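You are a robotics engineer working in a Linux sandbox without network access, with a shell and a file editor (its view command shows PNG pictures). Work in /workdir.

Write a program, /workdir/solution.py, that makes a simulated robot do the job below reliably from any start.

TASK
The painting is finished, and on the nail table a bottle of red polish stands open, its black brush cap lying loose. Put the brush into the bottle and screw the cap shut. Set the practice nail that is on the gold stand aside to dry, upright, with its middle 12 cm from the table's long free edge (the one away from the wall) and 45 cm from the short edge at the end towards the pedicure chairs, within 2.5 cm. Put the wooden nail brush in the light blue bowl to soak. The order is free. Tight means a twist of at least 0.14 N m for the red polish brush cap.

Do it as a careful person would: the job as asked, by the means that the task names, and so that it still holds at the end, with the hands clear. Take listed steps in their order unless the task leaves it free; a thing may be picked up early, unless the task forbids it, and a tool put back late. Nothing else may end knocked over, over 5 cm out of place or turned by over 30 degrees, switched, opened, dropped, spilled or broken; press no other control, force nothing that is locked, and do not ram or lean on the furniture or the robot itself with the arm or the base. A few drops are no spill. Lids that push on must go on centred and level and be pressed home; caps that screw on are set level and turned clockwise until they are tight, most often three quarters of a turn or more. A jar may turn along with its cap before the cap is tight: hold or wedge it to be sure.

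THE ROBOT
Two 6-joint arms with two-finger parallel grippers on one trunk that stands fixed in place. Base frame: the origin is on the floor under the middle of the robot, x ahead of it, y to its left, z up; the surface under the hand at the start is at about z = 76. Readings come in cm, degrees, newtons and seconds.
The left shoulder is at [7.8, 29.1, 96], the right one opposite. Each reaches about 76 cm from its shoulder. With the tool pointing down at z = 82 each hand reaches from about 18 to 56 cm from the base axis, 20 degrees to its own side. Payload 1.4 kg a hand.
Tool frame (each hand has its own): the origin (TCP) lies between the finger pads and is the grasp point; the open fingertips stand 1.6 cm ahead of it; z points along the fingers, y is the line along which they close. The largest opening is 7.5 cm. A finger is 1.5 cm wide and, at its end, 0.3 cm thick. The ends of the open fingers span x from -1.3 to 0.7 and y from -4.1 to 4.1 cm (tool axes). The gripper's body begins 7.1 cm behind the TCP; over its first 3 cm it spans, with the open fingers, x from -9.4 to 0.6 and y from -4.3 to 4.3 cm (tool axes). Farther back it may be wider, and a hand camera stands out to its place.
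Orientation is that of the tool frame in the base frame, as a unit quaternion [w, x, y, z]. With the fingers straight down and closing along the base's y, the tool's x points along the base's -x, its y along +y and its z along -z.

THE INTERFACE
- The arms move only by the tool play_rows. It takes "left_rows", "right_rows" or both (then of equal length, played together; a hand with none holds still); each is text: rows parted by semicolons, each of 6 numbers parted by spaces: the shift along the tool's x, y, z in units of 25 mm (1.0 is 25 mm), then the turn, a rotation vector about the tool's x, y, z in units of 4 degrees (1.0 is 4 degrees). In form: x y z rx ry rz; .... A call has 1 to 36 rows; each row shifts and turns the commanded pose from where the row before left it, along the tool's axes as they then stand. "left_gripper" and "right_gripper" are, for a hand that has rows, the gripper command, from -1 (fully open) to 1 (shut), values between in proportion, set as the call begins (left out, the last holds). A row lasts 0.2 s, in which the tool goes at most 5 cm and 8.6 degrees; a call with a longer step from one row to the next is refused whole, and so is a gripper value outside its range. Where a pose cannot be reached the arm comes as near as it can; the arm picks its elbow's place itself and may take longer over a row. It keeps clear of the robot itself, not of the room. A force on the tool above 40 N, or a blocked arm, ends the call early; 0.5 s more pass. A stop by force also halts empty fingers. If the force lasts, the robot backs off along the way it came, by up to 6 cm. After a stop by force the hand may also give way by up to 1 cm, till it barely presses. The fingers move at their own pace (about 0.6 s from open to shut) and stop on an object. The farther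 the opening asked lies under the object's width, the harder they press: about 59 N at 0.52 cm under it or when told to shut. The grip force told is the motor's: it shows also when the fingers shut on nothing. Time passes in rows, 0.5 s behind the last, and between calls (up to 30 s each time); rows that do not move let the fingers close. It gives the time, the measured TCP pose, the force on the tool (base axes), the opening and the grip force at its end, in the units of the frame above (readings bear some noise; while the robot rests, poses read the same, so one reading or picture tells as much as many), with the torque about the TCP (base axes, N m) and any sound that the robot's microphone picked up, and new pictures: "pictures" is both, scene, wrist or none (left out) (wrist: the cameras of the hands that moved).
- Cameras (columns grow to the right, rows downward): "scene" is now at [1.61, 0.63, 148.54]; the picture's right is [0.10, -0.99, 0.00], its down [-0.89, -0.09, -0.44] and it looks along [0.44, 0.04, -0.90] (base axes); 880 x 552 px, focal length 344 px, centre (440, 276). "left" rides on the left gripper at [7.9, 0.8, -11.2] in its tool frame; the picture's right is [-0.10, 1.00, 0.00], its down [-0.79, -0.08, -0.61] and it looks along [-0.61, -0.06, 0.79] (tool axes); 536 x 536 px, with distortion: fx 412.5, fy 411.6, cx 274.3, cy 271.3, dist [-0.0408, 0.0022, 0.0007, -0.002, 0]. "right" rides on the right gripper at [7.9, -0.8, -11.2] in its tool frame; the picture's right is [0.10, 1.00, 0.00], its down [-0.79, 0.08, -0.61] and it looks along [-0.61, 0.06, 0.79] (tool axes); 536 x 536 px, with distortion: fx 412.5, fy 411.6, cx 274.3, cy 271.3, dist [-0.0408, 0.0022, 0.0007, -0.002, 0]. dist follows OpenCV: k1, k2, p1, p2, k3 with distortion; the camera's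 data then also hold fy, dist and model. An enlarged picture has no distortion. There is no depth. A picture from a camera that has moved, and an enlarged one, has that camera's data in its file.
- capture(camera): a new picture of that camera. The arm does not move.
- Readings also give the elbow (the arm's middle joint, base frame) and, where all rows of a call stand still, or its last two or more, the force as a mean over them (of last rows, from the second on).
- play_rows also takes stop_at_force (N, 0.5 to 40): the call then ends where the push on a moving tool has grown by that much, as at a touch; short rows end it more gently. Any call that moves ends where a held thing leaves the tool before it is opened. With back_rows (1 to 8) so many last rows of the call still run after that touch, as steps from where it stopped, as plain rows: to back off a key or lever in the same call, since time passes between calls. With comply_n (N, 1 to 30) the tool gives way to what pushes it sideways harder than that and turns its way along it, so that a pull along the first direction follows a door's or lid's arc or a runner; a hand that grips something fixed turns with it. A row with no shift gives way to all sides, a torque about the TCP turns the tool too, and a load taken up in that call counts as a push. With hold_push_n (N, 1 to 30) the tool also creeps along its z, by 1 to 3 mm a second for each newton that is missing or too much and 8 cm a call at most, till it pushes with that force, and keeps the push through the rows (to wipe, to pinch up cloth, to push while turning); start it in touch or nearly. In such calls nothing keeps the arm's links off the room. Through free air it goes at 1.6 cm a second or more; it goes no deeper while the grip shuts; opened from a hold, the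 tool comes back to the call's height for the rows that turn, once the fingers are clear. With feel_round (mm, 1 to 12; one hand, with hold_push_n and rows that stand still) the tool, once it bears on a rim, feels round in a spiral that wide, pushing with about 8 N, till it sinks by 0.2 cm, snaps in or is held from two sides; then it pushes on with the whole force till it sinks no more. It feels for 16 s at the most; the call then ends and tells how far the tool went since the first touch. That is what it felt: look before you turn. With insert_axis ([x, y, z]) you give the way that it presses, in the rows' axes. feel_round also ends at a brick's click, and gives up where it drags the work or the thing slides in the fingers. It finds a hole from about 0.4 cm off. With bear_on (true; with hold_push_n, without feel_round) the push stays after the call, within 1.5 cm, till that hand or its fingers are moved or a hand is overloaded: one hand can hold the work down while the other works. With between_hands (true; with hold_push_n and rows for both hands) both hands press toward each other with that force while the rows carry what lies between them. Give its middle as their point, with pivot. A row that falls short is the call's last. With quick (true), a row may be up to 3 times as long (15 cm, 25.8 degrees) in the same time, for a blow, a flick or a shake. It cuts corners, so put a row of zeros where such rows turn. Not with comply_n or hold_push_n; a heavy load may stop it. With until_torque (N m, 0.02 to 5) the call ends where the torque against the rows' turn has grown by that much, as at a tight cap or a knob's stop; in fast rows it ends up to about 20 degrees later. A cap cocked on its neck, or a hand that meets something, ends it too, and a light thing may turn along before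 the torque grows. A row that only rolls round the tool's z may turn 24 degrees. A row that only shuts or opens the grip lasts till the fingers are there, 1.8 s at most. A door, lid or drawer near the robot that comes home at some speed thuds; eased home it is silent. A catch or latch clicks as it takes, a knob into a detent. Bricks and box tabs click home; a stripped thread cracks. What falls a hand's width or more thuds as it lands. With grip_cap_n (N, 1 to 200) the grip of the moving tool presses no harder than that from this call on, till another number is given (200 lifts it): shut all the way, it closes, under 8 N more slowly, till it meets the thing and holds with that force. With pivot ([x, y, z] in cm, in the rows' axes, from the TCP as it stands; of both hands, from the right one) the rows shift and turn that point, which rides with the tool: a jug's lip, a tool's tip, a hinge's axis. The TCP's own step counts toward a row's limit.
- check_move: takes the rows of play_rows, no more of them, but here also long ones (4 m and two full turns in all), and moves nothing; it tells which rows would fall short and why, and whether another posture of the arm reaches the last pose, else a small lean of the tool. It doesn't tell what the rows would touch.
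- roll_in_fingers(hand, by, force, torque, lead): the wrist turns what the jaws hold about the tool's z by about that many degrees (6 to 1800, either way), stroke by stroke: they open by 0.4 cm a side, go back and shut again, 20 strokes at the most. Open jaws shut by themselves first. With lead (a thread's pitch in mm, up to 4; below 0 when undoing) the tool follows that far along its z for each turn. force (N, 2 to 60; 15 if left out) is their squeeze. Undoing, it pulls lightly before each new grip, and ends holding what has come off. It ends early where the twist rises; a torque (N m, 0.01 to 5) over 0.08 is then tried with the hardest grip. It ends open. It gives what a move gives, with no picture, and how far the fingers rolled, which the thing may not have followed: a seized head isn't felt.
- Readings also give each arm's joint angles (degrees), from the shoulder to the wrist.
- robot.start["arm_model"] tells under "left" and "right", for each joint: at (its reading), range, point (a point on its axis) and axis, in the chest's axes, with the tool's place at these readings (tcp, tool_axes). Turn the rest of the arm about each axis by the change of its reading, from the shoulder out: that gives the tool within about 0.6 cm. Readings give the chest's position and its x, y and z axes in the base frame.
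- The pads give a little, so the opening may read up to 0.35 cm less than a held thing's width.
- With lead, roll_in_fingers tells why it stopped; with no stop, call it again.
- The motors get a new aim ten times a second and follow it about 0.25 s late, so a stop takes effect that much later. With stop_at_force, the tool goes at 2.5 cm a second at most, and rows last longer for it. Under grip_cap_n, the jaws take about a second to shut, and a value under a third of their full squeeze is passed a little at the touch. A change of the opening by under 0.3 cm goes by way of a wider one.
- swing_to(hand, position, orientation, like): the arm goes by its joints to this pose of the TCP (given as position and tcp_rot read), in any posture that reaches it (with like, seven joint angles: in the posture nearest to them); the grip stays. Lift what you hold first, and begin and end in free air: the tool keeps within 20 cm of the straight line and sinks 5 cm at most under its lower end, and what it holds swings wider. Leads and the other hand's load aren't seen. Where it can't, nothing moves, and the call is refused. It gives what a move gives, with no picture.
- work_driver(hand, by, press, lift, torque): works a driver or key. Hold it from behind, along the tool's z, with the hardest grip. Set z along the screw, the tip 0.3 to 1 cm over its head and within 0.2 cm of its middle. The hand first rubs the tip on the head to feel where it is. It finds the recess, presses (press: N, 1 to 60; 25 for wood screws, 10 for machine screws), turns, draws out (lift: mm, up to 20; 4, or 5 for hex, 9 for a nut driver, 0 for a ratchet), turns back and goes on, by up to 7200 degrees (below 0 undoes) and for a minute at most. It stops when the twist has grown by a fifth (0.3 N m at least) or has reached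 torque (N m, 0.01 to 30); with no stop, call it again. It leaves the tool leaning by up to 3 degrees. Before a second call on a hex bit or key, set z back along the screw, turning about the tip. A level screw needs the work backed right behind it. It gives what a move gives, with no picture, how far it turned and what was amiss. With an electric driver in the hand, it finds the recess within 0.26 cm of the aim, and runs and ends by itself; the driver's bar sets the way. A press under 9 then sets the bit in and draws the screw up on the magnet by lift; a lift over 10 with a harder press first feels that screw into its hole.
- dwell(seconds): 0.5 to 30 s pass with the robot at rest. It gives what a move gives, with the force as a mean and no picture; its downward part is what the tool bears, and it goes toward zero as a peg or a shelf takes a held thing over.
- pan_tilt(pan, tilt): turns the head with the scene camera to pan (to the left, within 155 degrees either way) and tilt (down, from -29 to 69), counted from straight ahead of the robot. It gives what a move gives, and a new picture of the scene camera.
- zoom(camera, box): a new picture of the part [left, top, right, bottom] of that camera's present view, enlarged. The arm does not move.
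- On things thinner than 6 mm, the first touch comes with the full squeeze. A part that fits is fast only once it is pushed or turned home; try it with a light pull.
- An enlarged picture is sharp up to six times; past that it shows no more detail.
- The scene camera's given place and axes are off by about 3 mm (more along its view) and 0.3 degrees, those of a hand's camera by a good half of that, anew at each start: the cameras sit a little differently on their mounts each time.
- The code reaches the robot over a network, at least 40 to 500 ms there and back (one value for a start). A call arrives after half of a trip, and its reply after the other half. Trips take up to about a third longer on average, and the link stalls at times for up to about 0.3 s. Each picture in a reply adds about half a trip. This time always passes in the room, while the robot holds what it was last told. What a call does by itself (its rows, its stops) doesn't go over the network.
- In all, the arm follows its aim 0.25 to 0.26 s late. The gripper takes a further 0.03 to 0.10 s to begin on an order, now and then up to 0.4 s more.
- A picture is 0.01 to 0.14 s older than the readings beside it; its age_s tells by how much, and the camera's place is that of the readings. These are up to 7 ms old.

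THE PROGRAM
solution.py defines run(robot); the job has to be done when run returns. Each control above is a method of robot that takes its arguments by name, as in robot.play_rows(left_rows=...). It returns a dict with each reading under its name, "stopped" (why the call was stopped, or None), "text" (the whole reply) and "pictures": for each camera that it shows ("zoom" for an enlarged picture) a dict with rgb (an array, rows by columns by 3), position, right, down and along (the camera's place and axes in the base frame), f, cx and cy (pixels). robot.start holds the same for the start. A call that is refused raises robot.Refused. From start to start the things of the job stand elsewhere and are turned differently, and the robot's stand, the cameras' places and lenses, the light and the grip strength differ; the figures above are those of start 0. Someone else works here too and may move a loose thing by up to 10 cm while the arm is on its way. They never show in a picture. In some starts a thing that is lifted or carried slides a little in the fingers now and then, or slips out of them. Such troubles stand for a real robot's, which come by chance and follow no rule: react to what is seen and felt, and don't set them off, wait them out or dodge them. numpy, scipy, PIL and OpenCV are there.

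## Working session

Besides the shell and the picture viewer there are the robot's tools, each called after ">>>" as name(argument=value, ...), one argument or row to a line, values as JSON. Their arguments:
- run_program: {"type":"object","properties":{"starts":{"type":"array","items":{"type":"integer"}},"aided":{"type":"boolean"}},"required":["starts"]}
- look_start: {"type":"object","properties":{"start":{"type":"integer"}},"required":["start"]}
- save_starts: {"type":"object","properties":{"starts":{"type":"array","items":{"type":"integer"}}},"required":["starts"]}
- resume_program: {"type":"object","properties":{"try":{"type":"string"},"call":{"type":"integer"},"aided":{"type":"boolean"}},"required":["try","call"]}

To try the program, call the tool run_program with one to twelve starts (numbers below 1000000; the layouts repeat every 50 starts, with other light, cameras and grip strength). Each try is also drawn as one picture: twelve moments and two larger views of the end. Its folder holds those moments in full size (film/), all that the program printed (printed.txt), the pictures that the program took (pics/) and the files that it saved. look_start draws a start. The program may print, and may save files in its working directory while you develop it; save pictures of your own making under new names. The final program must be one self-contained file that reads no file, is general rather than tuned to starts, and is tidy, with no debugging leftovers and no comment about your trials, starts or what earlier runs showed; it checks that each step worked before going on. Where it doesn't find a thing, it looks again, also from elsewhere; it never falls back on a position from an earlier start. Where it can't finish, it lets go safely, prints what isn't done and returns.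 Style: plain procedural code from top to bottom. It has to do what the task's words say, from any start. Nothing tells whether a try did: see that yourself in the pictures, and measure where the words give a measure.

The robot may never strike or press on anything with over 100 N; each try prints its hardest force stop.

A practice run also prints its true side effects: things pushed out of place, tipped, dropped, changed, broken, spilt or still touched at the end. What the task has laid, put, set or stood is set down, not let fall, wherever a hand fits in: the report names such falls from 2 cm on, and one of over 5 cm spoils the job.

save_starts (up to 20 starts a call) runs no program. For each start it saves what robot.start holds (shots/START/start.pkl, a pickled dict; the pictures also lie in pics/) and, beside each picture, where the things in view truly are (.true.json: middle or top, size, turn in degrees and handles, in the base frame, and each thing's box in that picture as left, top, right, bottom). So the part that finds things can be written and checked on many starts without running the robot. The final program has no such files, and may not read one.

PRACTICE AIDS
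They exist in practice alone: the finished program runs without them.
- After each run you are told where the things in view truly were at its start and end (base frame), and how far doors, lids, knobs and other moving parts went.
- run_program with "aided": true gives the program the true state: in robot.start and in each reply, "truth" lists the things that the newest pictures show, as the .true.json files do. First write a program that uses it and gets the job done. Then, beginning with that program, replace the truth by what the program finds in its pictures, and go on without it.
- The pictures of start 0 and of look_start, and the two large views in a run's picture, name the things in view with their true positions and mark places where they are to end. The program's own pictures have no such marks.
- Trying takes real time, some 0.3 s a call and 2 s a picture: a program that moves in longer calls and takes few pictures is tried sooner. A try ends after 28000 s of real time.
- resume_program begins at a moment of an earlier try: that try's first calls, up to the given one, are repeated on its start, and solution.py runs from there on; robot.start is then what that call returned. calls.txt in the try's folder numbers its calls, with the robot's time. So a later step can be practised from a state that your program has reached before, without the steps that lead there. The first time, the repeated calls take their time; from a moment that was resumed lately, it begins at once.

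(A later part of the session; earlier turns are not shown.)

```bash
cd /workdir; cat src/c_see.py src/d_map.py src/dbg.py
```

```text
# ---------------------------------------------------------------- shapes and colours of the things

def rings(*profile):
    """Points of a solid of revolution about z, from (radius, height) pairs."""
    return np.vstack([radius * heading(np.arange(0.0, 360, 10)) + height * UP for radius, height in profile])


def rounded_block(length, width, *profile):
    """Points of a block with rounded corners, from (inset, height) pairs."""
    corner = rings(*[(1.25 - inset, height) for inset, height in profile])[::3]
    return np.vstack([corner + [a * (length / 2 - 1.25), b * (width / 2 - 1.25), 0] for a in (-1, 1) for b in (-1, 1)])


NECK_TOP, CAP_SEAT, STEM_LENGTH, CAP_SLANT = 4.9, 4.35, 3.2, 5.0
POLISH = rings((1.44, 2.4))
POLISH_BODY = rings((1.6, 0.15), (1.6, 2.05), (1.44, 2.25))
CAP_BODY = rings((1.08, 0), (1.08, 1.15), (0.85, 3.45), (0.7, 3.6))
CAP_STEM = rings((0.12, 0), (0.12, -1.8))
CAP_BRISTLES = rings((0.15, -1.8), (0.25, -2.75), (0.2, -STEM_LENGTH))
BOTTLE_BODY = rings((1.72, 0), (1.72, 3.2))
BOWL_WALL = rings((3.5, 0), (6.4, 2.0), (7.1, 5.6), (6.2, 5.6))
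# A thing's convex parts: colour, points, and the shares of the outline and of the inside that usually show it.
# Its origin is under its middle; the cap's is in its opening.
PARTS = {
    "pink bottle": [("pink", POLISH, 0.4, 0.4)],
    "coral bottle": [("coral", POLISH, 0.4, 0.4)],
    "capped bottle": [("black", CAP_BODY + 4.2 * UP, 0.7, 0.4), ("red", POLISH, 0.2, 0.25)],
    "bottle": [("red", POLISH, 0.55, 0.4), ("dark", rings((0.76, 4.85)), 0.7, 0.1)],
    "cap": [("black", CAP_BODY, 0.85, 0.4), ("red", CAP_BRISTLES, 0.7, 0.3)],
    "stand": [("gold", rings((1.88, 0), (1.9, 0.45), (1.75, 0.6)), 0.6, 0.4)],
    "brush": [("wood", rounded_block(9.5, 3.6, (0.2, 1.4), (0, 1.8), (0, 2.9), (0.45, 3.4)), 0.6, 0.4)],
    "bowl": [("blue", rings((6.95, 5.5)), 0.7, 0.4)],
}
SHUT_BOTTLES = {"capped bottle", "pink bottle", "coral bottle"}
BOTTLES = SHUT_BOTTLES | {"bottle"}
# Convex solids that hold each thing whole, for keeping clear of it.
SOLIDS = {
    "bottle": [BOTTLE_BODY, rings((0.8, 3.2), (0.8, NECK_TOP))],
    "cap": [CAP_BODY, CAP_STEM, CAP_BRISTLES],
    "stand": [rings((1.9, 0), (1.9, 0.6)), rings((1.2, 0.6), (1.2, 2.7))],
    "brush": [rounded_block(9.5, 3.6, (0, 0), (0, 3.4))],
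    "bowl": [BOWL_WALL],
    **dict.fromkeys(SHUT_BOTTLES, [BOTTLE_BODY, rings((1.1, 3.2), (1.1, 7.8))]),
}


def resting_pose(name, x, y, yaw=0.0):
    """The pose of a thing at rest on the table; the cap lies with its brush towards yaw."""
    if name == "cap":
        return spun(pose_at([x, y, TABLE_Z + 1.19], turn([0, -90 - CAP_SLANT, 0])), yaw)
    return pose_at([x, y, TABLE_Z], turn(yaw * UP))


def log_colours(picture):
    """Red and blue against green, and brightness, as logarithms."""
    level = np.log(cv2.GaussianBlur(picture["rgb"].astype(np.float32), (0, 0), 0.8) + 8)
    return np.stack([level[..., 0] - level[..., 1], level[..., 2] - level[..., 1], level.max(2)], -1)


def common_tint(colours, start=None):
    """The colour that most of the brighter ones among these share, or the like one nearest to start."""
    colours = colours[colours[:, 2] >= np.percentile(colours[:, 2], 95) - 0.5]
    if start is None:
        counts, reds, blues = np.histogram2d(colours[:, 0], colours[:, 1], 50, [[-0.4, 0.6], [-0.7, 0.3]])
        i, j = np.unravel_index(ndimage.uniform_filter(counts, 3).argmax(), counts.shape)
        start = [reds[i] + 0.01, blues[j] + 0.01]
    tint = np.r_[start[:2], np.median(colours[:, 2])]
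    for _ in range(2):
        near = np.linalg.norm(colours[:, :2] - tint[:2], axis=1) < 0.04
        if near.sum() > 30:
            tint = np.median(colours[near], 0)
    return tint


def tinted(world, camera, picture):
    """The picture with its colours told against the table top's, which takes out light and colour cast."""
    colours = log_colours(picture)
    if camera not in world["tints"]:
        rows, columns = np.indices(colours.shape[:2])[:, ::6, ::6].reshape(2, -1)
        ground = on_table(picture, np.c_[columns, rows])
        near = np.hypot(*ground[:, :2].T) < 80 if world["table"] is None else table_margin(world, ground) > 0
        world["tints"][camera] = common_tint(colours[rows[near], columns[near]])
    colours -= common_tint(colours[::4, ::4].reshape(-1, 3), world["tints"][camera])
    clipped = (picture["rgb"][..., 0] > 248) & (picture["rgb"][..., 2] < 240)
    colours[clipped, 0] = np.maximum(colours[clipped, 0], 0)
    return {**picture, "colours": colours}


def paint(picture, colour):
    """How surely each pixel has this colour: above zero inside, below zero outside."""
    if colour not in picture:
        red, blue, light = np.moveaxis(picture["colours"], 2, 0)
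        tests = {
            "table": lambda: [0.045 - abs(red), 0.05 - abs(blue + 0.01), (light + 0.65) / 3],
            "towel": lambda: [red - 0.01, 0.14 - red, -0.04 - blue, (light + 0.65) / 3],
            "red": lambda: [red - 0.33, 2 * (blue - 0.04 * red), 2 * (0.46 * red - blue)],
            "reddish": lambda: [red - 0.3],
            "pink": lambda: [red - 0.25, 2 * (blue - 0.48 * red)],
            "coral": lambda: [red - 0.36, 2 * (0.02 * red - blue), 2 * (blue + 0.4 * red)],
            "gold": lambda: [-0.24 - blue, -2 * red - blue, 4 * (red - 0.06)],
            "wood": lambda: [2 * (red - 0.09), -0.6 * red - blue, blue + 1.9 * red, 0.36 - red],
            "blue": lambda: [2 * (-0.08 - red), red + 0.32, blue - 0.02, 0.3 - blue, (light + 0.7) / 3],
            "dark": lambda: [0.55 - np.exp(light), 0.5 - red],
            "black": lambda: [0.42 - np.exp(light), 0.3 - abs(red), blue + 0.2],
        }
        picture[colour] = np.min(tests[colour](), 0).astype(np.float32)
    return picture[colour]


def sample(image, pixels):
    return cv2.remap(image, pixels.astype(np.float32), None, cv2.INTER_LINEAR, borderMode=cv2.BORDER_REPLICATE)


def outline_edges(picture, colour, points, reach):
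    """Probe round a convex part's outline for the edge of its colour, within reach cm.

    Gives the probes as blends of the points, their outward directions in cm per pixel,
    the pixels of the edge, and at which probes it was found."""
    pixels = project(picture, points)
    hull = cv2.convexHull(pixels.astype(np.float32), returnPoints=False)[:, 0]
    sides = pixels[np.roll(hull, -1)] - pixels[hull]
    arc = np.r_[0, np.cumsum(np.linalg.norm(sides, axis=1))]
    index, share = np.divmod(np.interp((np.arange(64) + 0.5) / 64 * arc[-1], arc, np.arange(len(arc))), 1)
    index = index.astype(int) % len(hull)
    blends = np.zeros((64, len(points)))
    blends[np.arange(64), hull[index]] = 1 - share
    blends[np.arange(64), np.roll(hull, -1)[index]] += share
    outward = unit(sides[index][:, ::-1] * [1, -1] + 1e-9)
    scale = picture["f"] / max((points.mean(0) - picture["position"]) @ picture["along"], 1.0)
    steps = np.linspace(-1, 1, 41) * max(reach * scale, 2.5)
    probes = blends @ pixels
    values = sample(paint(picture, colour), probes[:, None] + steps[:, None] * outward[:, None])
    crossing = (values[:, :-1] > 0) & (values[:, 1:] <= 0)
    at = steps[:-1] + (steps[1] - steps[0]) * values[:, :-1] / np.maximum(values[:, :-1] - values[:, 1:], 1e-6)
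    at = np.where(crossing, at, 1e4)
    nearest = at[np.arange(64), abs(at).argmin(1)]
    return blends, outward / scale, probes + nearest[:, None] * outward, crossing.any(1) & in_frame(picture, probes)


def fit_outline(pictures, parts, pose_of, start, leeway, reaches=(1.0, 0.6, 0.3, 0.2, 0.15)):
    """Adjust the numbers of a pose until the parts' outlines lie on the pictures' colour edges.

    Gives the numbers, and for each picture and part the share of its outline that was found."""
    start = np.array(start, float)
    numbers = start.copy()
    for reach in reaches:
        probes = [(picture, points, outline_edges(picture, colour, placed(points, pose_of(numbers)), reach))
                  for picture in pictures for colour, points, *_ in parts]

        def misses(trial):
            pose = pose_of(trial)
            return [((project(picture, blends[found] @ placed(points, pose)) - edge[found]) * outward[found]).sum(1)
                    for picture, points, (blends, outward, edge, found) in probes]

        miss = np.concatenate(misses(numbers))
        slopes = np.stack([(np.concatenate(misses(numbers + 0.02 * step)) - miss) / 0.02
                           for step in np.eye(len(numbers))], 1)
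        prior = np.diag((0.15 / np.array(leeway, float)) ** 2)
        change = np.zeros(len(numbers))
        for _ in range(5):
            weighted = slopes.T / (1 + ((miss + slopes @ change) / (0.25 * reach)) ** 2)
            change = np.linalg.solve(weighted @ slopes + prior, prior @ (start - numbers) - weighted @ miss)
        numbers = numbers + change
    shares = [(abs(miss) < 0.8 * reaches[-1]).sum() / 64 for miss in misses(numbers)]
    return numbers, np.reshape(shares, (len(pictures), len(parts)))


def silhouette(picture, solids, grow=0.0):
    mask = np.zeros(picture["rgb"].shape[:2], np.uint8)
    for points in solids:
        depths = (points - picture["position"]) @ picture["along"]
        if depths.min() > 1:
            hull = cv2.convexHull(np.round(project(picture, points)).astype(np.int32))
            cv2.fillConvexPoly(mask, hull, 1)
            cv2.polylines(mask, [hull], True, 1, 1 + int(2 * grow * picture["f"] / depths.mean()))
    return mask > 0


def fit_resting(picture, name, place):
    """Fit a thing that rests near a place (x, y, yaw); gives the place and how well it fits, about 1 at best."""
    parts = PARTS[name]
    size = 2.0 if name == "bowl" else 1.3 if name == "brush" else 1.0
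    place, shares = fit_outline([picture], parts, lambda numbers: resting_pose(name, *numbers), place, [3, 3, 40],
                                size * np.array([1.5, 1.0, 0.6, 0.3, 0.2, 0.15]))
    fits = []
    for share, (colour, points, usual_share, usual_fill) in zip(shares[0], parts):
        inside = silhouette(picture, [placed(points, resting_pose(name, *place))])
        fill = (paint(picture, colour)[inside] > 0).sum() / max(inside.sum(), 1)
        fits.append(share / usual_share * min(1.0, fill / usual_fill))
        note("    part", name, colour, place, share, fill, level=3)  # DEBUG
    return place, min(fits)


def blobs(picture, colour, height, least, most):
    """Patches of a colour whose areas lie between these bounds, each as points at this height."""
    _, labels, stats, _ = cv2.connectedComponentsWithStats((paint(picture, colour) > 0).astype(np.uint8))
    found = []
    for label in 1 + np.flatnonzero(stats[1:, 4] > 12):
        left, top, width, rows, area = stats[label]
        pixels = np.argwhere(labels[top:top + rows, left:left + width] == label)[::1 + area // 400, ::-1]
        points = on_table(picture, pixels + [left, top], height)
        if least < area * ((points.mean(0) - picture["position"]) @ picture["along"] / picture["f"]) ** 2 < most:
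            found.append(points)
    return found


def first_guesses(picture, name):
    if name == "cap":
        stems = [stem.mean(0) for stem in blobs(picture, "red", 1.3, 0.25, 14)]
        bodies = [body.mean(0) for body in blobs(picture, "black", 1.1, 3, 22)]
        return [[*(body + 1.75 * unit(stem - body))[:2], bearing(stem - body)]
                for body in bodies for stem in stems if 2 < np.linalg.norm(stem - body) < 7]
    height, least, most = {"stand": (0.4, 1.5, 16), "brush": (2.6, 10, 55), "bowl": (5.5, 25, 260),
                           "capped bottle": (6.1, 3, 14)}.get(name, (1.8, 2.5, 16))
    guesses = []
    for points in blobs(picture, PARTS[name][0][0], height, least, most):
        along = np.linalg.eigh(np.cov(points[:, :2].T))[1][:, 1]
        guesses.append([*points.mean(0)[:2], bearing(along) if name == "brush" else 0.0])
    return guesses


def find_thing(world, pictures, name):
    """The place (x, y, yaw) where a thing fits best in these pictures and how well, or None and 0."""
    fits = [fit_resting(picture, name, guess) for picture in pictures for guess in first_guesses(picture, name)
            if table_margin(world, np.array(guess)) > -1 and np.hypot(*guess[:2]) < 90]
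    taken = np.reshape([place for other, place in world["things"].items() if other in SHUT_BOTTLES], (-1, 3))
    fits = [fit for fit in fits if (distance(taken, fit[0]) > 2).all()]
    return max(fits, key=lambda fit: fit[1], default=(None, 0.0))


# ---------------------------------------------------------------- the table

def table_margin(world, points):
    """How far inside the table's edges points lie."""
    table = world["table"]
    local = (points[..., :2] - table["corner"]) @ table["axes"]
    return np.minimum(local, table["size"] - local).min(-1)


def fit_table(pictures):
    """The table top as a corner, two axes and a size.

    The corner joins the free long edge and the short edge towards the pedicure chairs, which is the
    left one for someone who faces the wall. The axes run from it to the wall and along the free edge."""
    corner, shape, scale = np.array([-50.0, -160.0]), (600, 960), 3
    top = np.zeros(shape, bool)
    for picture in pictures:
        pixels = project(picture, grid_points(corner, shape, scale))
        top |= in_frame(picture, pixels) & (sample(paint(picture, "table"), pixels) > 0)
    labels, count = ndimage.label(ndimage.binary_opening(top, iterations=2))
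    if not count:
        return None
    top = labels == 1 + np.bincount(labels.ravel())[1:].argmax()
    points = corner + np.argwhere(top & ~ndimage.binary_erosion(top)) / scale
    box = cv2.boxPoints(cv2.minAreaRect(points.astype(np.float32)))
    inward = unit(min(box[1] - box[0], box[2] - box[1], key=np.linalg.norm))
    inward = inward * np.sign(inward @ box.mean(0))
    for band in (4.0, 1.5, 1.0):
        depth = points @ inward
        edge = points[depth < np.percentile(depth, 1) + band]
        across = np.linalg.eigh(np.cov(edge.T))[1][:, 0]
        inward = across * np.sign(across @ inward)
    axes = np.array([inward, [inward[1], -inward[0]]]).T
    local = points @ axes
    eye = pictures[0]["position"]
    front = np.median(edge @ inward)
    front += (front - eye[:2] @ inward) * TOP_THICKNESS / (eye[2] - TABLE_Z)  # the edge's face shows below it
    start = np.array([front, np.sort(local[:, 1])[15]])
    return {"corner": axes @ start, "axes": axes, "size": local.max(0) - start}


# ---------------------------------------------------------------- what is in the way

CELL, MAP_CORNER, MAP_SHAPE, MAP_LEVELS = 0.5, np.array([-40.0, -115.0]), (270, 460), 36
PLATE, PLATE_HEIGHT = np.array([[-8, -41], [-8, 41], [16, 41], [16, -41]]), 13.5  # the arms stand on it
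# A finger's cross-sections in the tool frame: z, its least x, and its thickness.
FINGER = np.array([(-7.1, -9.6, 2.8), (-5.7, -9.6, 2.6), (-4, -5.2, 2.3),
                   (-2, -3.5, 1.5), (0, -2, 0.75), (1.6, -0.7, 0.3)])


def cell_of(points):
    return np.clip(np.round((points[..., :2] - MAP_CORNER) / CELL), 0, np.array(MAP_SHAPE) - 1).astype(np.int32)


def solids_of(name, place):
    return [placed(points, resting_pose(name, *place)) for points in SOLIDS[name]]


def clutter_heights(world, views):
    """How high anything but the known things may stand on each cell, judged by what it hides of the table."""
    ground = grid_points(MAP_CORNER, MAP_SHAPE, 1 / CELL)
    masks = []
    for view in views:
        hidden = (paint(view, "table") < 0) & (paint(view, "towel") < 0)
        for name, place in world["things"].items():
            hidden &= ~silhouette(view, solids_of(name, place), 0.7)
        masks.append(ndimage.binary_opening(ndimage.binary_closing(hidden), iterations=2).astype(np.float32))
    heights, blocked = np.zeros(MAP_SHAPE), table_margin(world, ground) > 1.5
    for level in range(28):
        for view, mask in zip(views, masks):
            blocked &= sample(mask, project(view, ground + level * CELL * UP)) > 0.5
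        heights += CELL * blocked
    labels, count = ndimage.label(heights > 0)
    index = np.arange(count + 1)
    areas = ndimage.sum(heights > 0, labels, index) * CELL ** 2
    eye = views[0]["position"]
    steepness = (eye[2] - TABLE_Z) / np.maximum(np.linalg.norm(ground[..., :2] - eye[:2], axis=2), 1)
    tallest = np.clip(ndimage.maximum(heights, labels, index)[labels] - 2.5 * steepness, 2.8, 11)
    return np.clip(heights + 1, 2.8, tallest) * (areas[labels] > 3)


def footprint(points):
    mask = np.zeros(MAP_SHAPE, np.uint8)
    return cv2.fillConvexPoly(mask, cv2.convexHull(np.ascontiguousarray(cell_of(points)[:, ::-1])), 1) > 0


def free_space(world, *leave_out):
    """For each level and cell, how far it is to the nearest thing but those named."""
    things = {name: place for name, place in world["things"].items() if name not in leave_out}
    heights = np.maximum(world["clutter"], PLATE_HEIGHT * footprint(PLATE))
    for name in things.keys() - {"bowl"}:
        for points in solids_of(name, things[name]):
            heights = np.maximum(heights, (points[:, 2].max() - TABLE_Z) * footprint(points))
    levels = CELL * np.arange(MAP_LEVELS)[:, None, None]
    free = heights <= levels
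    if "bowl" in things:
        radii = distance(grid_points(MAP_CORNER, MAP_SHAPE, 1 / CELL), things["bowl"])
        free &= (radii > np.interp(levels, [0, 2, 5.5, 6], [4.5, 6.4, 7.0, 0])) | ((radii < 5.6) & (levels > 1))
    aside = np.array([cv2.distanceTransform(level.astype(np.uint8), cv2.DIST_L2, 5) for level in free])
    aside = CELL * aside.clip(0, 40)
    space = aside.copy()
    for above in range(1, 8):
        space[above:] = np.minimum(space[above:], np.hypot(aside[:-above], above * CELL))
    return space - CELL / 2


def clearance(space, points):
    """The least distance of each set of points from the things on the table."""
    cells = cell_of(points)
    levels = np.clip(np.round((points[..., 2] - TABLE_Z) / CELL), 0, MAP_LEVELS - 1).astype(int)
    return space[levels, cells[..., 0], cells[..., 1]].min(-1)


def box_points(x, y, z, step=1.5):
    spans = [np.linspace(a, b, int(np.ceil(abs(b - a) / step)) + 1) for a, b in (x, y, z)]
    points = np.stack(np.meshgrid(*spans), -1).reshape(-1, 3)
    return points[((points == points.min(0)) | (points == points.max(0))).any(1)]


def skin_points(name):
    """Points all over a thing, in its own frame."""
    skins = []
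    for points in SOLIDS[name]:
        widest = points[np.hypot(*points[:, :2].T).argmax(), 2]
        outline = points[points[:, 2] == widest][::2] * [1, 1, 0]
        outline = np.vstack([outline * [share, 1, 1] for share in ((1, 0.6, 0.2) if name == "brush" else (1,))])
        skins += [outline + height * UP for height in np.linspace(points[:, 2].min(), points[:, 2].max(), 3)]
    return np.vstack(skins)


def hand_points(hand, width):
    """Points on the fingers, the gripper's body, its camera and the wrist, in the tool frame."""
    camera = 0.85 * SIDE[hand]
    parts = [box_points((-9.6, 0.6), (-4.5, 4.5), (-10.1, -7.1), 2.3),
             box_points((7.3, 10.1), (camera - 1.4, camera + 1.4), (-13.7, -10.9)),
             box_points((1, 6), (camera, camera), (-12.4, -12.4)),
             rings((3.3, -13), (5, -16), (5, -20))[::3] - [CRANK, 0, 0]]
    for z in (-8.8, -7.1, -5.7, -4, -2.6, -1.3, 0, 0.8, 1.6):
        least, thick = np.interp(z, FINGER[:, 0], FINGER[:, 1]), np.interp(z, FINGER[:, 0], FINGER[:, 2])
        parts += [box_points((least, 0.7), (side * width / 2, side * (width / 2 + thick)), (z, z)) for side in (1, -1)]
    return np.vstack(parts)


def hand_cloud(hand, poses, points):
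    """Where points of the tool frame lie at these poses, along with the motor that juts out from the wrist."""
    _, pivots, hinges = forward(hand, inverse(hand, poses)[0])
    across, outward = hinges[:, 3], SIDE[hand] * hinges[:, 4]
    motor = pose_at(pivots[:, 4], np.stack([across, np.cross(outward, across), outward], -1))
    return np.concatenate([placed(points, poses), placed(rings((3.8, 4), (3.8, 7), (3.8, 9.8))[::3], motor)], 1)


import pickle, time
LEVEL = 1
def _f(a):
    if isinstance(a, np.ndarray): return np.array2string(a, precision=2, suppress_small=True, max_line_width=300, separator=' ').replace('  ', ' ').replace('  ', ' ').replace('[ ', '[').replace(' ]', ']')
    if isinstance(a, (float, np.floating)): return '%.2f' % a
    return str(a)
def note(*a, level=1):
    with open('log.txt' if level <= LEVEL else 'more.txt', 'a') as f: f.write(' '.join(_f(x) for x in a) + '\n')
    if level <= LEVEL: note(*a, level=9)
def _slim(o):
    if isinstance(o, dict): return {k: _slim(v) for k, v in o.items() if k != 'robot' and not (isinstance(v, np.ndarray) and v.dtype == np.float32 and v.ndim == 2)}
    if isinstance(o, tuple): return tuple(_slim(v) for v in o)
    if isinstance(o, np.ndarray) and o.dtype == np.float32: return o.astype(np.float16)
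    return o
def keep(name, obj):
    pickle.dump(_slim(obj), open(name + '.pkl', 'wb'))
def trace(world, hand, touching, path):
    with open('trace.txt', 'a') as f: f.write(' '.join('%.3f' % v for v in [SIDE[hand], touching, bool(world[hand].get('load')), abs(path[-1] - path[0]).max(), *read_joints(world, hand), *world[hand]['aim'], *world[hand]['drag']]) + '\n')
def save_world(world):
    keep('world%03d' % world['reply']['time_s'], world)
NM={'bottle':'red polish','cap':'red polish brush cap','stand':'practice nail on the gold stand','brush':'nail brush','bowl':'soak bowl'}
def truth_of(world, hand, *names):
    if 'truth' not in world['robot'].start: return None
    t = {x['name']: x for x in world['robot'].capture(camera=hand).get('truth', [])}
    return [(*t[NM[n]]['centre'], t[NM[n]]['yaw'], t[NM[n]]['tilt']) if NM[n] in t else None for n in names]
def state(world, h, tag, start):
    r = world['reply']; p = true_pose(world, h); o = truth_of(world, h, 'bottle', 'cap')
    rel = wrap(o[1][3] - o[0][3]) if o and None not in o else None
    tilt = np.degrees((p[:3, :3] @ start[:3, :3].T)[:2, 2])
    note(' ', tag, origin(p) - origin(start), tilt.round(1), np.array(r[h + '_contact_force']), r[h + '_ft_torque'][2], 'w', r[h + '_grip_width'], o and o[0], o and o[1] and o[1][2], 'rel', rel, level=2); world['rel'] = (rel, o and o[0], o and o[1] and o[1][2])


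def miss_of(world, hand, pose):
    o = truth_of(world, hand, 'cap', 'bottle')
    if not o or None in o: return o
    d = np.array(o[0][:3]) - o[1][:3]
    return 'true depth %.2f side %.2f z %.1f tilts %s %s' % (d @ heading(bearing(pose[:3, 2])), d[:2] @ pose[:2, 1], o[0][2], o[0][4], o[1][4])
```

```bash
cd /workdir; cat src/e_plan.py src/f_survey.py
```

```text
# ---------------------------------------------------------------- choosing grasps and ways

TURNS = np.arange(0.0, 360, 15)
# How each thing is taken: the point that the fingers aim at, their opening, the bounds of its width,
# the squeeze in newtons, and in how many of the turns it is the same to them.
HOLDS = {
    "cap": dict(point=[0, 0, 1.1], opening=3.8, widths=(1.6, 2.5), squeeze=50, alike=1),
    "stand": dict(point=[0, 0, 1.0], opening=5.2, widths=(3.1, 4.1), squeeze=20, alike=len(TURNS)),
    "brush": dict(point=[0, 0, 2.3], opening=7.0, widths=(2.8, 5.2), squeeze=25, alike=2),
    "bowl": dict(point=[0, 6.5, 5.4], opening=3.8, widths=(0.15, 2.2), squeeze=10, alike=len(TURNS)),
    **dict.fromkeys(BOTTLES, dict(point=[0, 0, 2.0], opening=4.9, widths=(2.9, 3.8), squeeze=45, alike=len(TURNS))),
}
# Yaws, rolls and distances from the middle, where the fingers have a choice of them.
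SKEWS = {"cap": ([0, 180, -22, 22, 158, 202], [0, -12, 12], [0]),
         "brush": ([0, -15, 15, -30, 30], [0, -12, 12, -24, 24], [0, 2.5, 4.2]),
         "bowl": ([0, 180], [0], [0])}
EASE = 3.7  # what is in the way is slid aside by no more than this
LEAVING = 5.4  # the fingers open no wider than this to let go
TOUCH = 0.2  # how far the tool is sent beyond what it is to touch
CAP_LEAN = -33  # with this lean the cap can be brought upright without the camera meeting the table


def grasps_of(name):
    """Poses of the tool in a thing's own frame, and the yaw, lean, roll and distance from the middle of each."""
    hold, rest = HOLDS[name], resting_pose(name, 0, 0)
    leans = [CAP_LEAN] * (name == "cap") + [-15, 0, 15, 28, 38, 45, 51]
    yaws, rolls, offsets = SKEWS.get(name, [[0]] * 3)
    kinds = np.array(list(itertools.product(yaws, leans, rolls, offsets)), float)
    poses = pose_at(placed(hold["point"] - kinds[:, 3:] * [1, 0, 0], rest), tool_axes(*kinds.T[:3]))
    points = hand_points("left", hold["opening"])
    sunk = np.maximum(TABLE_Z - placed(points, poses)[..., 2].min(1), 0)
    poses = shifted(poses, (sunk / poses[:, 2, 2])[:, None] * poses[:, :3, 2])
    if name == "brush":  # a skewed hand has to come down with a finger on either side of it
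        x, y, z = np.moveaxis(placed(points, poses), -1, 0)
        beside = (abs(x) < 5) & (z < TABLE_Z + 3.4)
        across = np.sign(points[:, 1])
        left, right = [np.where(beside & (across == side), side * y, 4).min(1) for side in (1, -1)]
        fits = left + right > 4.7
        poses, kinds = shifted(poses, np.outer(right - left, [0, 0.5, 0]))[fits], kinds[fits]
    return np.linalg.inv(rest) @ poses, kinds


def pose_costs(world, hand, poses, width, space):
    """How awkward each pose of the tool is: by the joints' play, the room round it and any setback there."""
    flat = poses.reshape(-1, 4, 4)
    costs = np.full(len(flat), np.inf)
    hopeful = np.flatnonzero(inverse(hand, flat)[1] > -8)
    points = hand_points(hand, width)
    for first in range(0, len(hopeful), 1000):
        some = hopeful[first:first + 1000]
        spare = joints_for(world, hand, flat[some])[1]
        clear = clearance(space, hand_cloud(hand, flat[some], points))
        costs[some] = np.where((spare > 3) & (clear > 0.4), 25 / spare.clip(3, 30) + 3 / clear.clip(0.4, 4), np.inf)
    for mishap in world[hand]["mishaps"]:
        alike = abs(flat - mishap)[:, :3, :3].max((1, 2)) < 0.15
        costs += 3 * (alike & (distance(origin(flat), origin(mishap)) < 2.5))
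    return costs.reshape(poses.shape[:-2])


def drying_place(world):
    return world["table"]["corner"] + world["table"]["axes"] @ [12, 45]


def free_spots(world, space, start, end, room=7.5, most=20):
    """Bare places on the table with room round them, those with the least detour first."""
    ground = grid_points(MAP_CORNER, MAP_SHAPE, 1 / CELL)
    clear = np.min([space[0], CELL * ndimage.distance_transform_edt(world["bare"]) + 1,
                    table_margin(world, ground) - 1.5, distance(ground, drying_place(world))], 0)
    step = int(room / 0.75)
    spots = ground[::step, ::step][clear[::step, ::step] > room]
    detours = distance(spots, start) + distance(spots, end)
    order = np.argsort(detours)[:most]
    return spots[order], detours[order]


def grip_costs(world, name, place, space):
    """How awkward a thing at this place is to grip: by hand, turn of the thing that changes nothing, and grasp."""
    hold = HOLDS[name]
    sources = spun(resting_pose(name, *place), TURNS[::len(TURNS) // hold["alike"]])
    poses = sources[:, None] @ grasps_of(name)[0]
    return sources, np.array([pose_costs(world, hand, poses, hold["opening"], space) for hand in SIDE])


def plan_room(world, name):
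    """If a bottle or the bowl hems a thing in: that neighbour, and hand, source, grasp and step to ease it aside."""
    things, place = world["things"], world["things"][name]
    neighbours = [other for other in sorted(things.keys() & (BOTTLES | {"bowl"}) - world["eased"] - {name})
                  if distance(things[other], place) < 14]
    best, plan = min(grip_costs(world, name, place, free_space(world, name))[1].min(), 60) - 6, None
    if best < 4 or grip_costs(world, name, place, free_space(world, name, *neighbours))[1].min() > best:
        return None
    for other in neighbours:
        space, start = free_space(world, other), things[other]
        sources, take = grip_costs(world, other, start, space)
        for step in EASE * heading(TURNS[::2]):
            skins = placed(skin_points(other), shifted(sources[0], np.outer([0, 0.5, 1], step)))
            before, midway, after = clearance(space, skins)
            if after < 1 or midway < min(before, 1) or table_margin(world, start + step) < 5:
                continue
            way = np.max([take, *[grip_costs(world, other, start + part * step, space)[1] for part in (0.5, 1)]], 0)
            eased = {**world, "things": {**things, other: start + step}}
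            closeness = distance(start, place) / distance(start + step, place)  # counts if this alone frees no grasp
            cost = way.min() + min(grip_costs(eased, name, place, free_space(eased, name))[1].min(), 60 * closeness)
            if cost < best:
                side, source, grasp = np.unravel_index(way.argmin(), way.shape)
                best, plan = cost, (other, list(SIDE)[side], sources[source], grasps_of(other)[0][grasp], step)
                note(" room", other, step, way.min(), cost)  # DEBUG
    return plan


def plan_carry(world, name, targets, into=None):
    """The hand, its pose at the grasp, where the thing is to go, and whether that is one of the targets.

    Otherwise it is a stop from which the other hand or another grasp gets it there more easily."""
    grasps, kinds = grasps_of(name)
    hold, space = HOLDS[name], free_space(world, name)
    width = min(hold["opening"], LEAVING)

    def costs(poses, chosen, room=space):
        """By hand, pose of the thing and grasp."""
        table = np.full((2, *poses.shape[:-2], len(grasps)), np.inf)
        for row, hand, some in zip(table, SIDE, np.broadcast_to(chosen, (2, len(grasps)))):
            row[..., some] = pose_costs(world, hand, poses[..., None, :, :] @ grasps[some], width, room)
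        return table

    dislike = (wrap(2 * kinds[:, 0]) / 30) ** 2 + ((kinds[:, 1:] / [50, 10, 2]) ** 2).sum(1)
    turns = TURNS.reshape(hold["alike"], -1).T
    sources, take = grip_costs(world, name, world["things"][name], space)
    take = take + dislike
    taken = np.isfinite(take.min(1)) & (take.min(1).argsort(1).argsort(1) < 12)
    last = (kinds == [180, CAP_LEAN, 0, 0]).all(1) if name == "cap" else (taken | (dislike < 1)) & (kinds[:, 3] == 0)
    put = costs(targets, last, free_space(world, name, into))
    if np.isinf(put.min()):
        raise RuntimeError("neither hand can bring the %s to its place" % name)
    direct = take.min(1) + put.min(1)
    spots, detours = free_spots(world, space, origin(sources[0]), origin(targets[0]))
    if direct.min() > 9 and len(spots):
        stops = np.array([spun(resting_pose(name, *spot[:2]), alike) for spot in spots for alike in turns])
        rest = costs(stops, taken | last)
        onward = (rest.min(2) + dislike + put.min(1)[:, None]).min((0, 2)).clip(0, 50)
        total = take.min(1)[:, None] + rest.min(2) + (onward + 0.03 * detours.repeat(len(turns)))[:, None]
        note("plan", name, direct.min(), total.min(), take.min((1, 2)), put.min((1, 2)))  # DEBUG
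        if total.min() < direct.min():
            side, stop, grasp = np.unravel_index(total.argmin(), total.shape)
            source, target = sources[take[side, :, grasp].argmin()], stops[stop, rest[side, stop, :, grasp].argmin()]
            note(" relay", list(SIDE)[side], kinds[grasp], origin(target), onward[stop])  # DEBUG
            return list(SIDE)[side], source, grasps[grasp], target, False
    if np.isinf(direct.min()):
        raise RuntimeError("neither hand can get at the " + name)
    side, grasp = np.unravel_index(direct.argmin(), direct.shape)
    source, target = sources[take[side, :, grasp].argmin()], targets[put[side, :, grasp].argmin()]
    note(" direct", name, list(SIDE)[side], kinds[grasp], direct.min())  # DEBUG
    return list(SIDE)[side], source, grasps[grasp], target, True


def lifted_way(hand, way, points, space, tops, floor):
    """The way raised until the points clear everything and keep above floor, and what it costs.

    Tops tells how high the things reach with each further quarter of a cm as a margin."""
    cloud = hand_cloud(hand, way, points)
    under, cells = cloud[..., 2].min(1), cell_of(cloud)
    lift = np.maximum(TABLE_Z + floor - under, 0)
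    gone = np.r_[0, np.cumsum(distance(cloud[1:], cloud[:-1]).max(1))]
    first, last = clearance(space, (cloud + lift[:, None, None] * UP)[[0, -1]])
    margin = np.minimum(first + 0.12 * gone, last + 0.12 * (gone[-1] - gone)) - 0.3
    top = tops[np.clip(4 * margin, 0, len(tops) - 1).astype(int)[:, None], cells[..., 0], cells[..., 1]]
    height = ndimage.maximum_filter1d(under + np.maximum(lift, (top - cloud[..., 2]).max(1)), 3)
    height = np.minimum(np.maximum.accumulate(height), np.maximum.accumulate(height[::-1])[::-1])
    return raised(way, height - under), height.max() + height.mean() + 0.08 * gone[-1]


def travel(world, hand, goal, floor):
    """Rise, and cross to above the goal, with the hand and its load at least floor over the table.

    A load stays over the table, and is taken round what stands between rather than high over it."""
    start, load = true_pose(world, hand), world[hand]["load"]
    joints = np.linspace(read_joints(world, hand), joints_for(world, hand, goal)[0], 33)
    direct = nudged(forward(hand, joints)[0], pose_error(world, hand, joints))
    direct[:, 2, 3] = np.linspace(start[2, 3], goal[2, 3], 33)
    points, swerves = hand_points(hand, opening(world, hand)), np.zeros((1, 3))
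    if load:
        points = np.vstack([points, placed(skin_points(load["name"]), load["pose"])])
        if distance(origin(start), origin(goal)) > 6:
            swerves = np.vstack([swerves, 6 * heading(TURNS[::4]), 13 * heading(TURNS[1::3])])
    space = free_space(world)
    tops = TABLE_Z + CELL * np.array([(space < margin / 4).sum(0) for margin in range(8)])
    early = np.interp(np.arange(33), [0, 8, 24], [0, 1, 0])[:, None]
    ways = []
    for first, second in itertools.product(swerves, swerves):
        bent = shifted(direct, early * first + early[::-1] * second)
        way, cost = lifted_way(hand, bent, points, space, tops, floor)
        if load:
            cost += 5 * (max(4 - inverse(hand, way)[1].min(), 0) + max(5 - table_margin(world, origin(way)).min(), 0))
        ways.append((cost, way))
    way = min(ways, key=lambda found: found[0])[1]
    note("  travel", hand, floor, placed(points, way)[..., 2].min(1).max() - TABLE_Z, level=1 if len(ways) > 1 else 2)  # DEBUG
    joints = joints_for(world, hand, way)[0]
    lengths = np.linalg.norm(np.diff(origin(way), axis=0), axis=1)
    rows = np.maximum(lengths / (2 if load else 3.5), abs(np.diff(joints, axis=0)).max(1) / 7)
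    clock = np.r_[0, np.cumsum(rows + 1e-6)]
    ticks = np.linspace(0, clock[-1], int(clock[-1]) + 2)
    rise = joints_for(world, hand, line(start, way[0], 1.5 if load else 2.5))[0]
    drive(world, hand, np.vstack([rise, np.transpose([np.interp(ticks, clock, angles) for angles in joints.T])]))
    if world[hand]["stopped"]:
        restate_aim(world, hand)


# ---------------------------------------------------------------- looking round

HIGH = 12.0  # an empty hand crosses the table at this height
FOUND = 0.5  # the least fit at which a thing counts as seen


def arm_solids(world):
    """Boxes round the upper arms and forearms."""
    cube = box_points(*[(-4.5, 4.5)] * 3, 9)
    points = [forward(hand, read_joints(world, hand))[1] for hand in SIDE]
    return [np.vstack([arm[link] + cube, arm[link + 1] + cube]) for arm in points for link in (1, 2)]


def hold_out(world, hand, azimuth, reach, height, lean=5, yaw=0):
    """Bring the hand to a place in free air, told from its shoulder."""
    pose = pose_at(shoulder(hand) * [1, 1, 0] + reach * heading(azimuth) + (TABLE_Z + height) * UP,
                   tool_axes(azimuth + yaw, lean))
    if np.linalg.norm(origin(pose) - origin(true_pose(world, hand))) > 4:
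        travel(world, hand, pose, HIGH + 2)


def park(world):
    """Turn both arms out to the sides, along the table's edge."""
    facing = 0 if world["table"] is None else bearing(world["table"]["axes"][:, 0])
    for hand, side in SIDE.items():
        hold_out(world, hand, np.clip(facing + 90 * side, -135, 135), 29, 26, 20)


def turn_head(world, pan):
    reply = world["robot"].pan_tilt(pan=float(pan), tilt=55)
    return tinted(world, "scene", reply["pictures"]["scene"])


def scene_look(world):
    return tinted(world, "scene", world["robot"].capture(camera="scene")["pictures"]["scene"])


def work_area(world):
    """Points of the table within about an arm's length."""
    ground = grid_points(MAP_CORNER, MAP_SHAPE, 1 / CELL)[::4, ::4]
    near = np.minimum(*[distance(ground, shoulder(hand)) for hand in SIDE]) < 76
    return ground[near & (np.hypot(ground[..., 0], ground[..., 1]) < 82) & (table_margin(world, ground) > 0)]


def find_table(world):
    """Measure the table, and leave the head turned to where the work is."""
    facing = 0.0
    for _ in range(2):
        park(world)
        world["table"] = fit_table([turn_head(world, facing + pan) for pan in (0, -45, 45)])
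        if world["table"] is None:
            raise RuntimeError("the table is not seen")
        facing = bearing(world["table"]["axes"][:, 0])
        if abs(facing) < 15:
            break
    turn_head(world, bearing(work_area(world).mean(0)))


def scene_tiles(world, view):
    """Enlarged pictures that together cover the work area."""
    size = np.array(view["rgb"].shape[1::-1])
    tile = size * min(view["f"] / 1100, 1)
    area = work_area(world)
    pixels = project(view, area[abs((area - area.mean(0))[:, :2] @ world["table"]["axes"][:, 1]) < 50])
    low, high = pixels.min(0).clip(0, size - tile), (pixels.max(0) - tile).clip(0, size - tile)
    lefts, tops = [np.linspace(a, b, int(np.ceil(abs(b - a) / (0.85 * c))) + 1) for a, b, c in zip(low, high, tile)]
    for left in lefts:
        for top in tops:
            box = [int(left), int(top), int(left + tile[0]), int(top + tile[1])]
            yield tinted(world, "scene", world["robot"].zoom(camera="scene", box=box)["pictures"]["zoom"])


def note_things(world, pictures, view=None):
    """Add what these pictures show of the things not yet found; the scene view serves for a closer look."""
    things = world["things"]
    for name in PARTS:
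        if name in things or (name == "capped bottle" and (not world["seated"] or {"bottle", "cap"} <= things.keys())) \
                or (name in ("bottle", "cap") and "capped bottle" in things):
            continue
        place, fit = find_thing(world, pictures, name)
        if fit > FOUND / 2 and view is not None and name in ("bottle", "capped bottle", "cap"):
            close = enlarge(world, "scene", view, [*place[:2], TABLE_Z + 3], 6)
            place, fit = fit_resting(tinted(world, "scene", close), name, place)
        if fit > FOUND:
            things[name] = place
        world.setdefault("fits", {})[name] = fit  # DEBUG
    if "capped bottle" in things:
        things.pop("bottle", None)
        things.pop("cap", None)


def look_over(world):
    """Search the work area with the scene camera for things, and for spots to steer the hands by."""
    view = scene_look(world)
    tiles = list(scene_tiles(world, view))
    for spot in np.vstack([find_spots(tile, 130) for tile in tiles]):
        if not (distance(world["spots"], spot) < 0.4).any():
            world["spots"] = np.vstack([world["spots"], spot])
    note_things(world, tiles, view)
    return view


def look_from_hand(world, hand):
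    """Pictures of the work area from several poses of a hand, which also teach the arm's faults."""
    side = SIDE[hand]
    middle = bearing(work_area(world).mean(0) - shoulder(hand))
    pictures = []
    for swing, reach, lean, yaw in ((15, 28, 5, 0), (0, 34, -10, -70), (-10, 44, 30, 0), (15, 38, 0, 60)):
        hold_out(world, hand, middle + side * swing, reach, 17, lean, side * yaw)
        pictures.append(tinted(world, hand, hand_look(world, hand)))
    park(world)
    return pictures


def look_behind(world, place):
    """Pictures from either side of what a thing at this place hides from the scene camera."""
    hidden = np.r_[place[:2], TABLE_Z] + 11 * heading(bearing(place))
    pictures = []
    for hand, side in SIDE.items():
        yaw = bearing(place) - 90 * side
        poses = pose_at(hidden + (HIGH + 2) * (UP - heading(yaw)), tool_axes(yaw, 0, [0, -15, 15, -30, 30]))
        for pose in poses[joints_for(world, hand, poses)[1] > 3][:1]:
            travel(world, hand, pose, HIGH + 2)
            pictures.append(tinted(world, hand, hand_look(world, hand)))
            park(world)
    return pictures


def all_found(world):
    things = world["things"].keys()
    return {"stand", "brush", "bowl"} <= things and ("capped bottle" in things or {"bottle", "cap"} <= things)


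def draw_map(world, views):
    world["clutter"] = clutter_heights(world, views)
    ground = grid_points(MAP_CORNER, MAP_SHAPE, 1 / CELL)
    bare = np.any([sample(paint(view, "table"), project(view, ground)) > 0 for view in views], 0)
    world["bare"] = ndimage.binary_closing(ndimage.binary_opening(bare), iterations=6)


def survey(world):
    """Find the things anew: with the arms to the sides, then ahead, then with the hands' cameras."""
    park(world)
    world["things"] = {}
    views = [look_over(world)]
    if not all_found(world):
        for hand in SIDE:
            hold_out(world, hand, 0, 44, 30, 30)
        views.append(look_over(world))
        park(world)
    if not all_found(world) and "bowl" in world["things"]:
        note_things(world, look_behind(world, world["things"]["bowl"]))
    for hand in SIDE:
        if not all_found(world):
            note_things(world, look_from_hand(world, hand))
    draw_map(world, views)
    note("survey", *[x for n, p in world["things"].items() for x in ("|", n, p[:2].round(1), world["fits"][n]) if n not in world.get("was", {}) or distance(p, world["was"][n]) > 0.4], "missing", [n for n in world.get("was", {}) if n not in world["things"]]); world["was"] = dict(world["things"])  # DEBUG


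def check_places(world, picture):
    """Object if the picture shows bare table where a thing should stand."""
    bare = (paint(picture, "table") > 0) & ~silhouette(picture, arm_solids(world))
    for name, place in world["things"].items():
        points = placed(PARTS[name][0][1], resting_pose(name, *place))
        depth = (points.mean(0) - picture["position"]) @ picture["along"]
        patch = cv2.distanceTransform((bare & silhouette(picture, [points])).astype(np.uint8), cv2.DIST_L2, 3).max()
        note("   bare", name, patch * depth / picture["f"], level=1 if patch * depth / picture["f"] > 0.35 else 3)  # DEBUG
        if patch * depth / picture["f"] > 0.65:
            raise RuntimeError("the %s is no longer where it was" % name)


def watch(world, hand):
    """Check the scene, and give the picture of the hand's camera."""
    check_places(world, scene_look(world))
    return tinted(world, hand, hand_look(world, hand))


def find_again(world, picture, name):
    """How far a hand's picture shows a thing from where it is thought to be."""
    place, fit = fit_resting(picture, name, world["things"][name])
    shift = (place - world["things"][name]) * [1, 1, 0]
    note("  again", name, place - world["things"][name], fit)  # DEBUG
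    if fit < FOUND / 2 or np.linalg.norm(shift) > 1.5:
        raise RuntimeError("the %s is not where it was seen" % name)
    return shift
```

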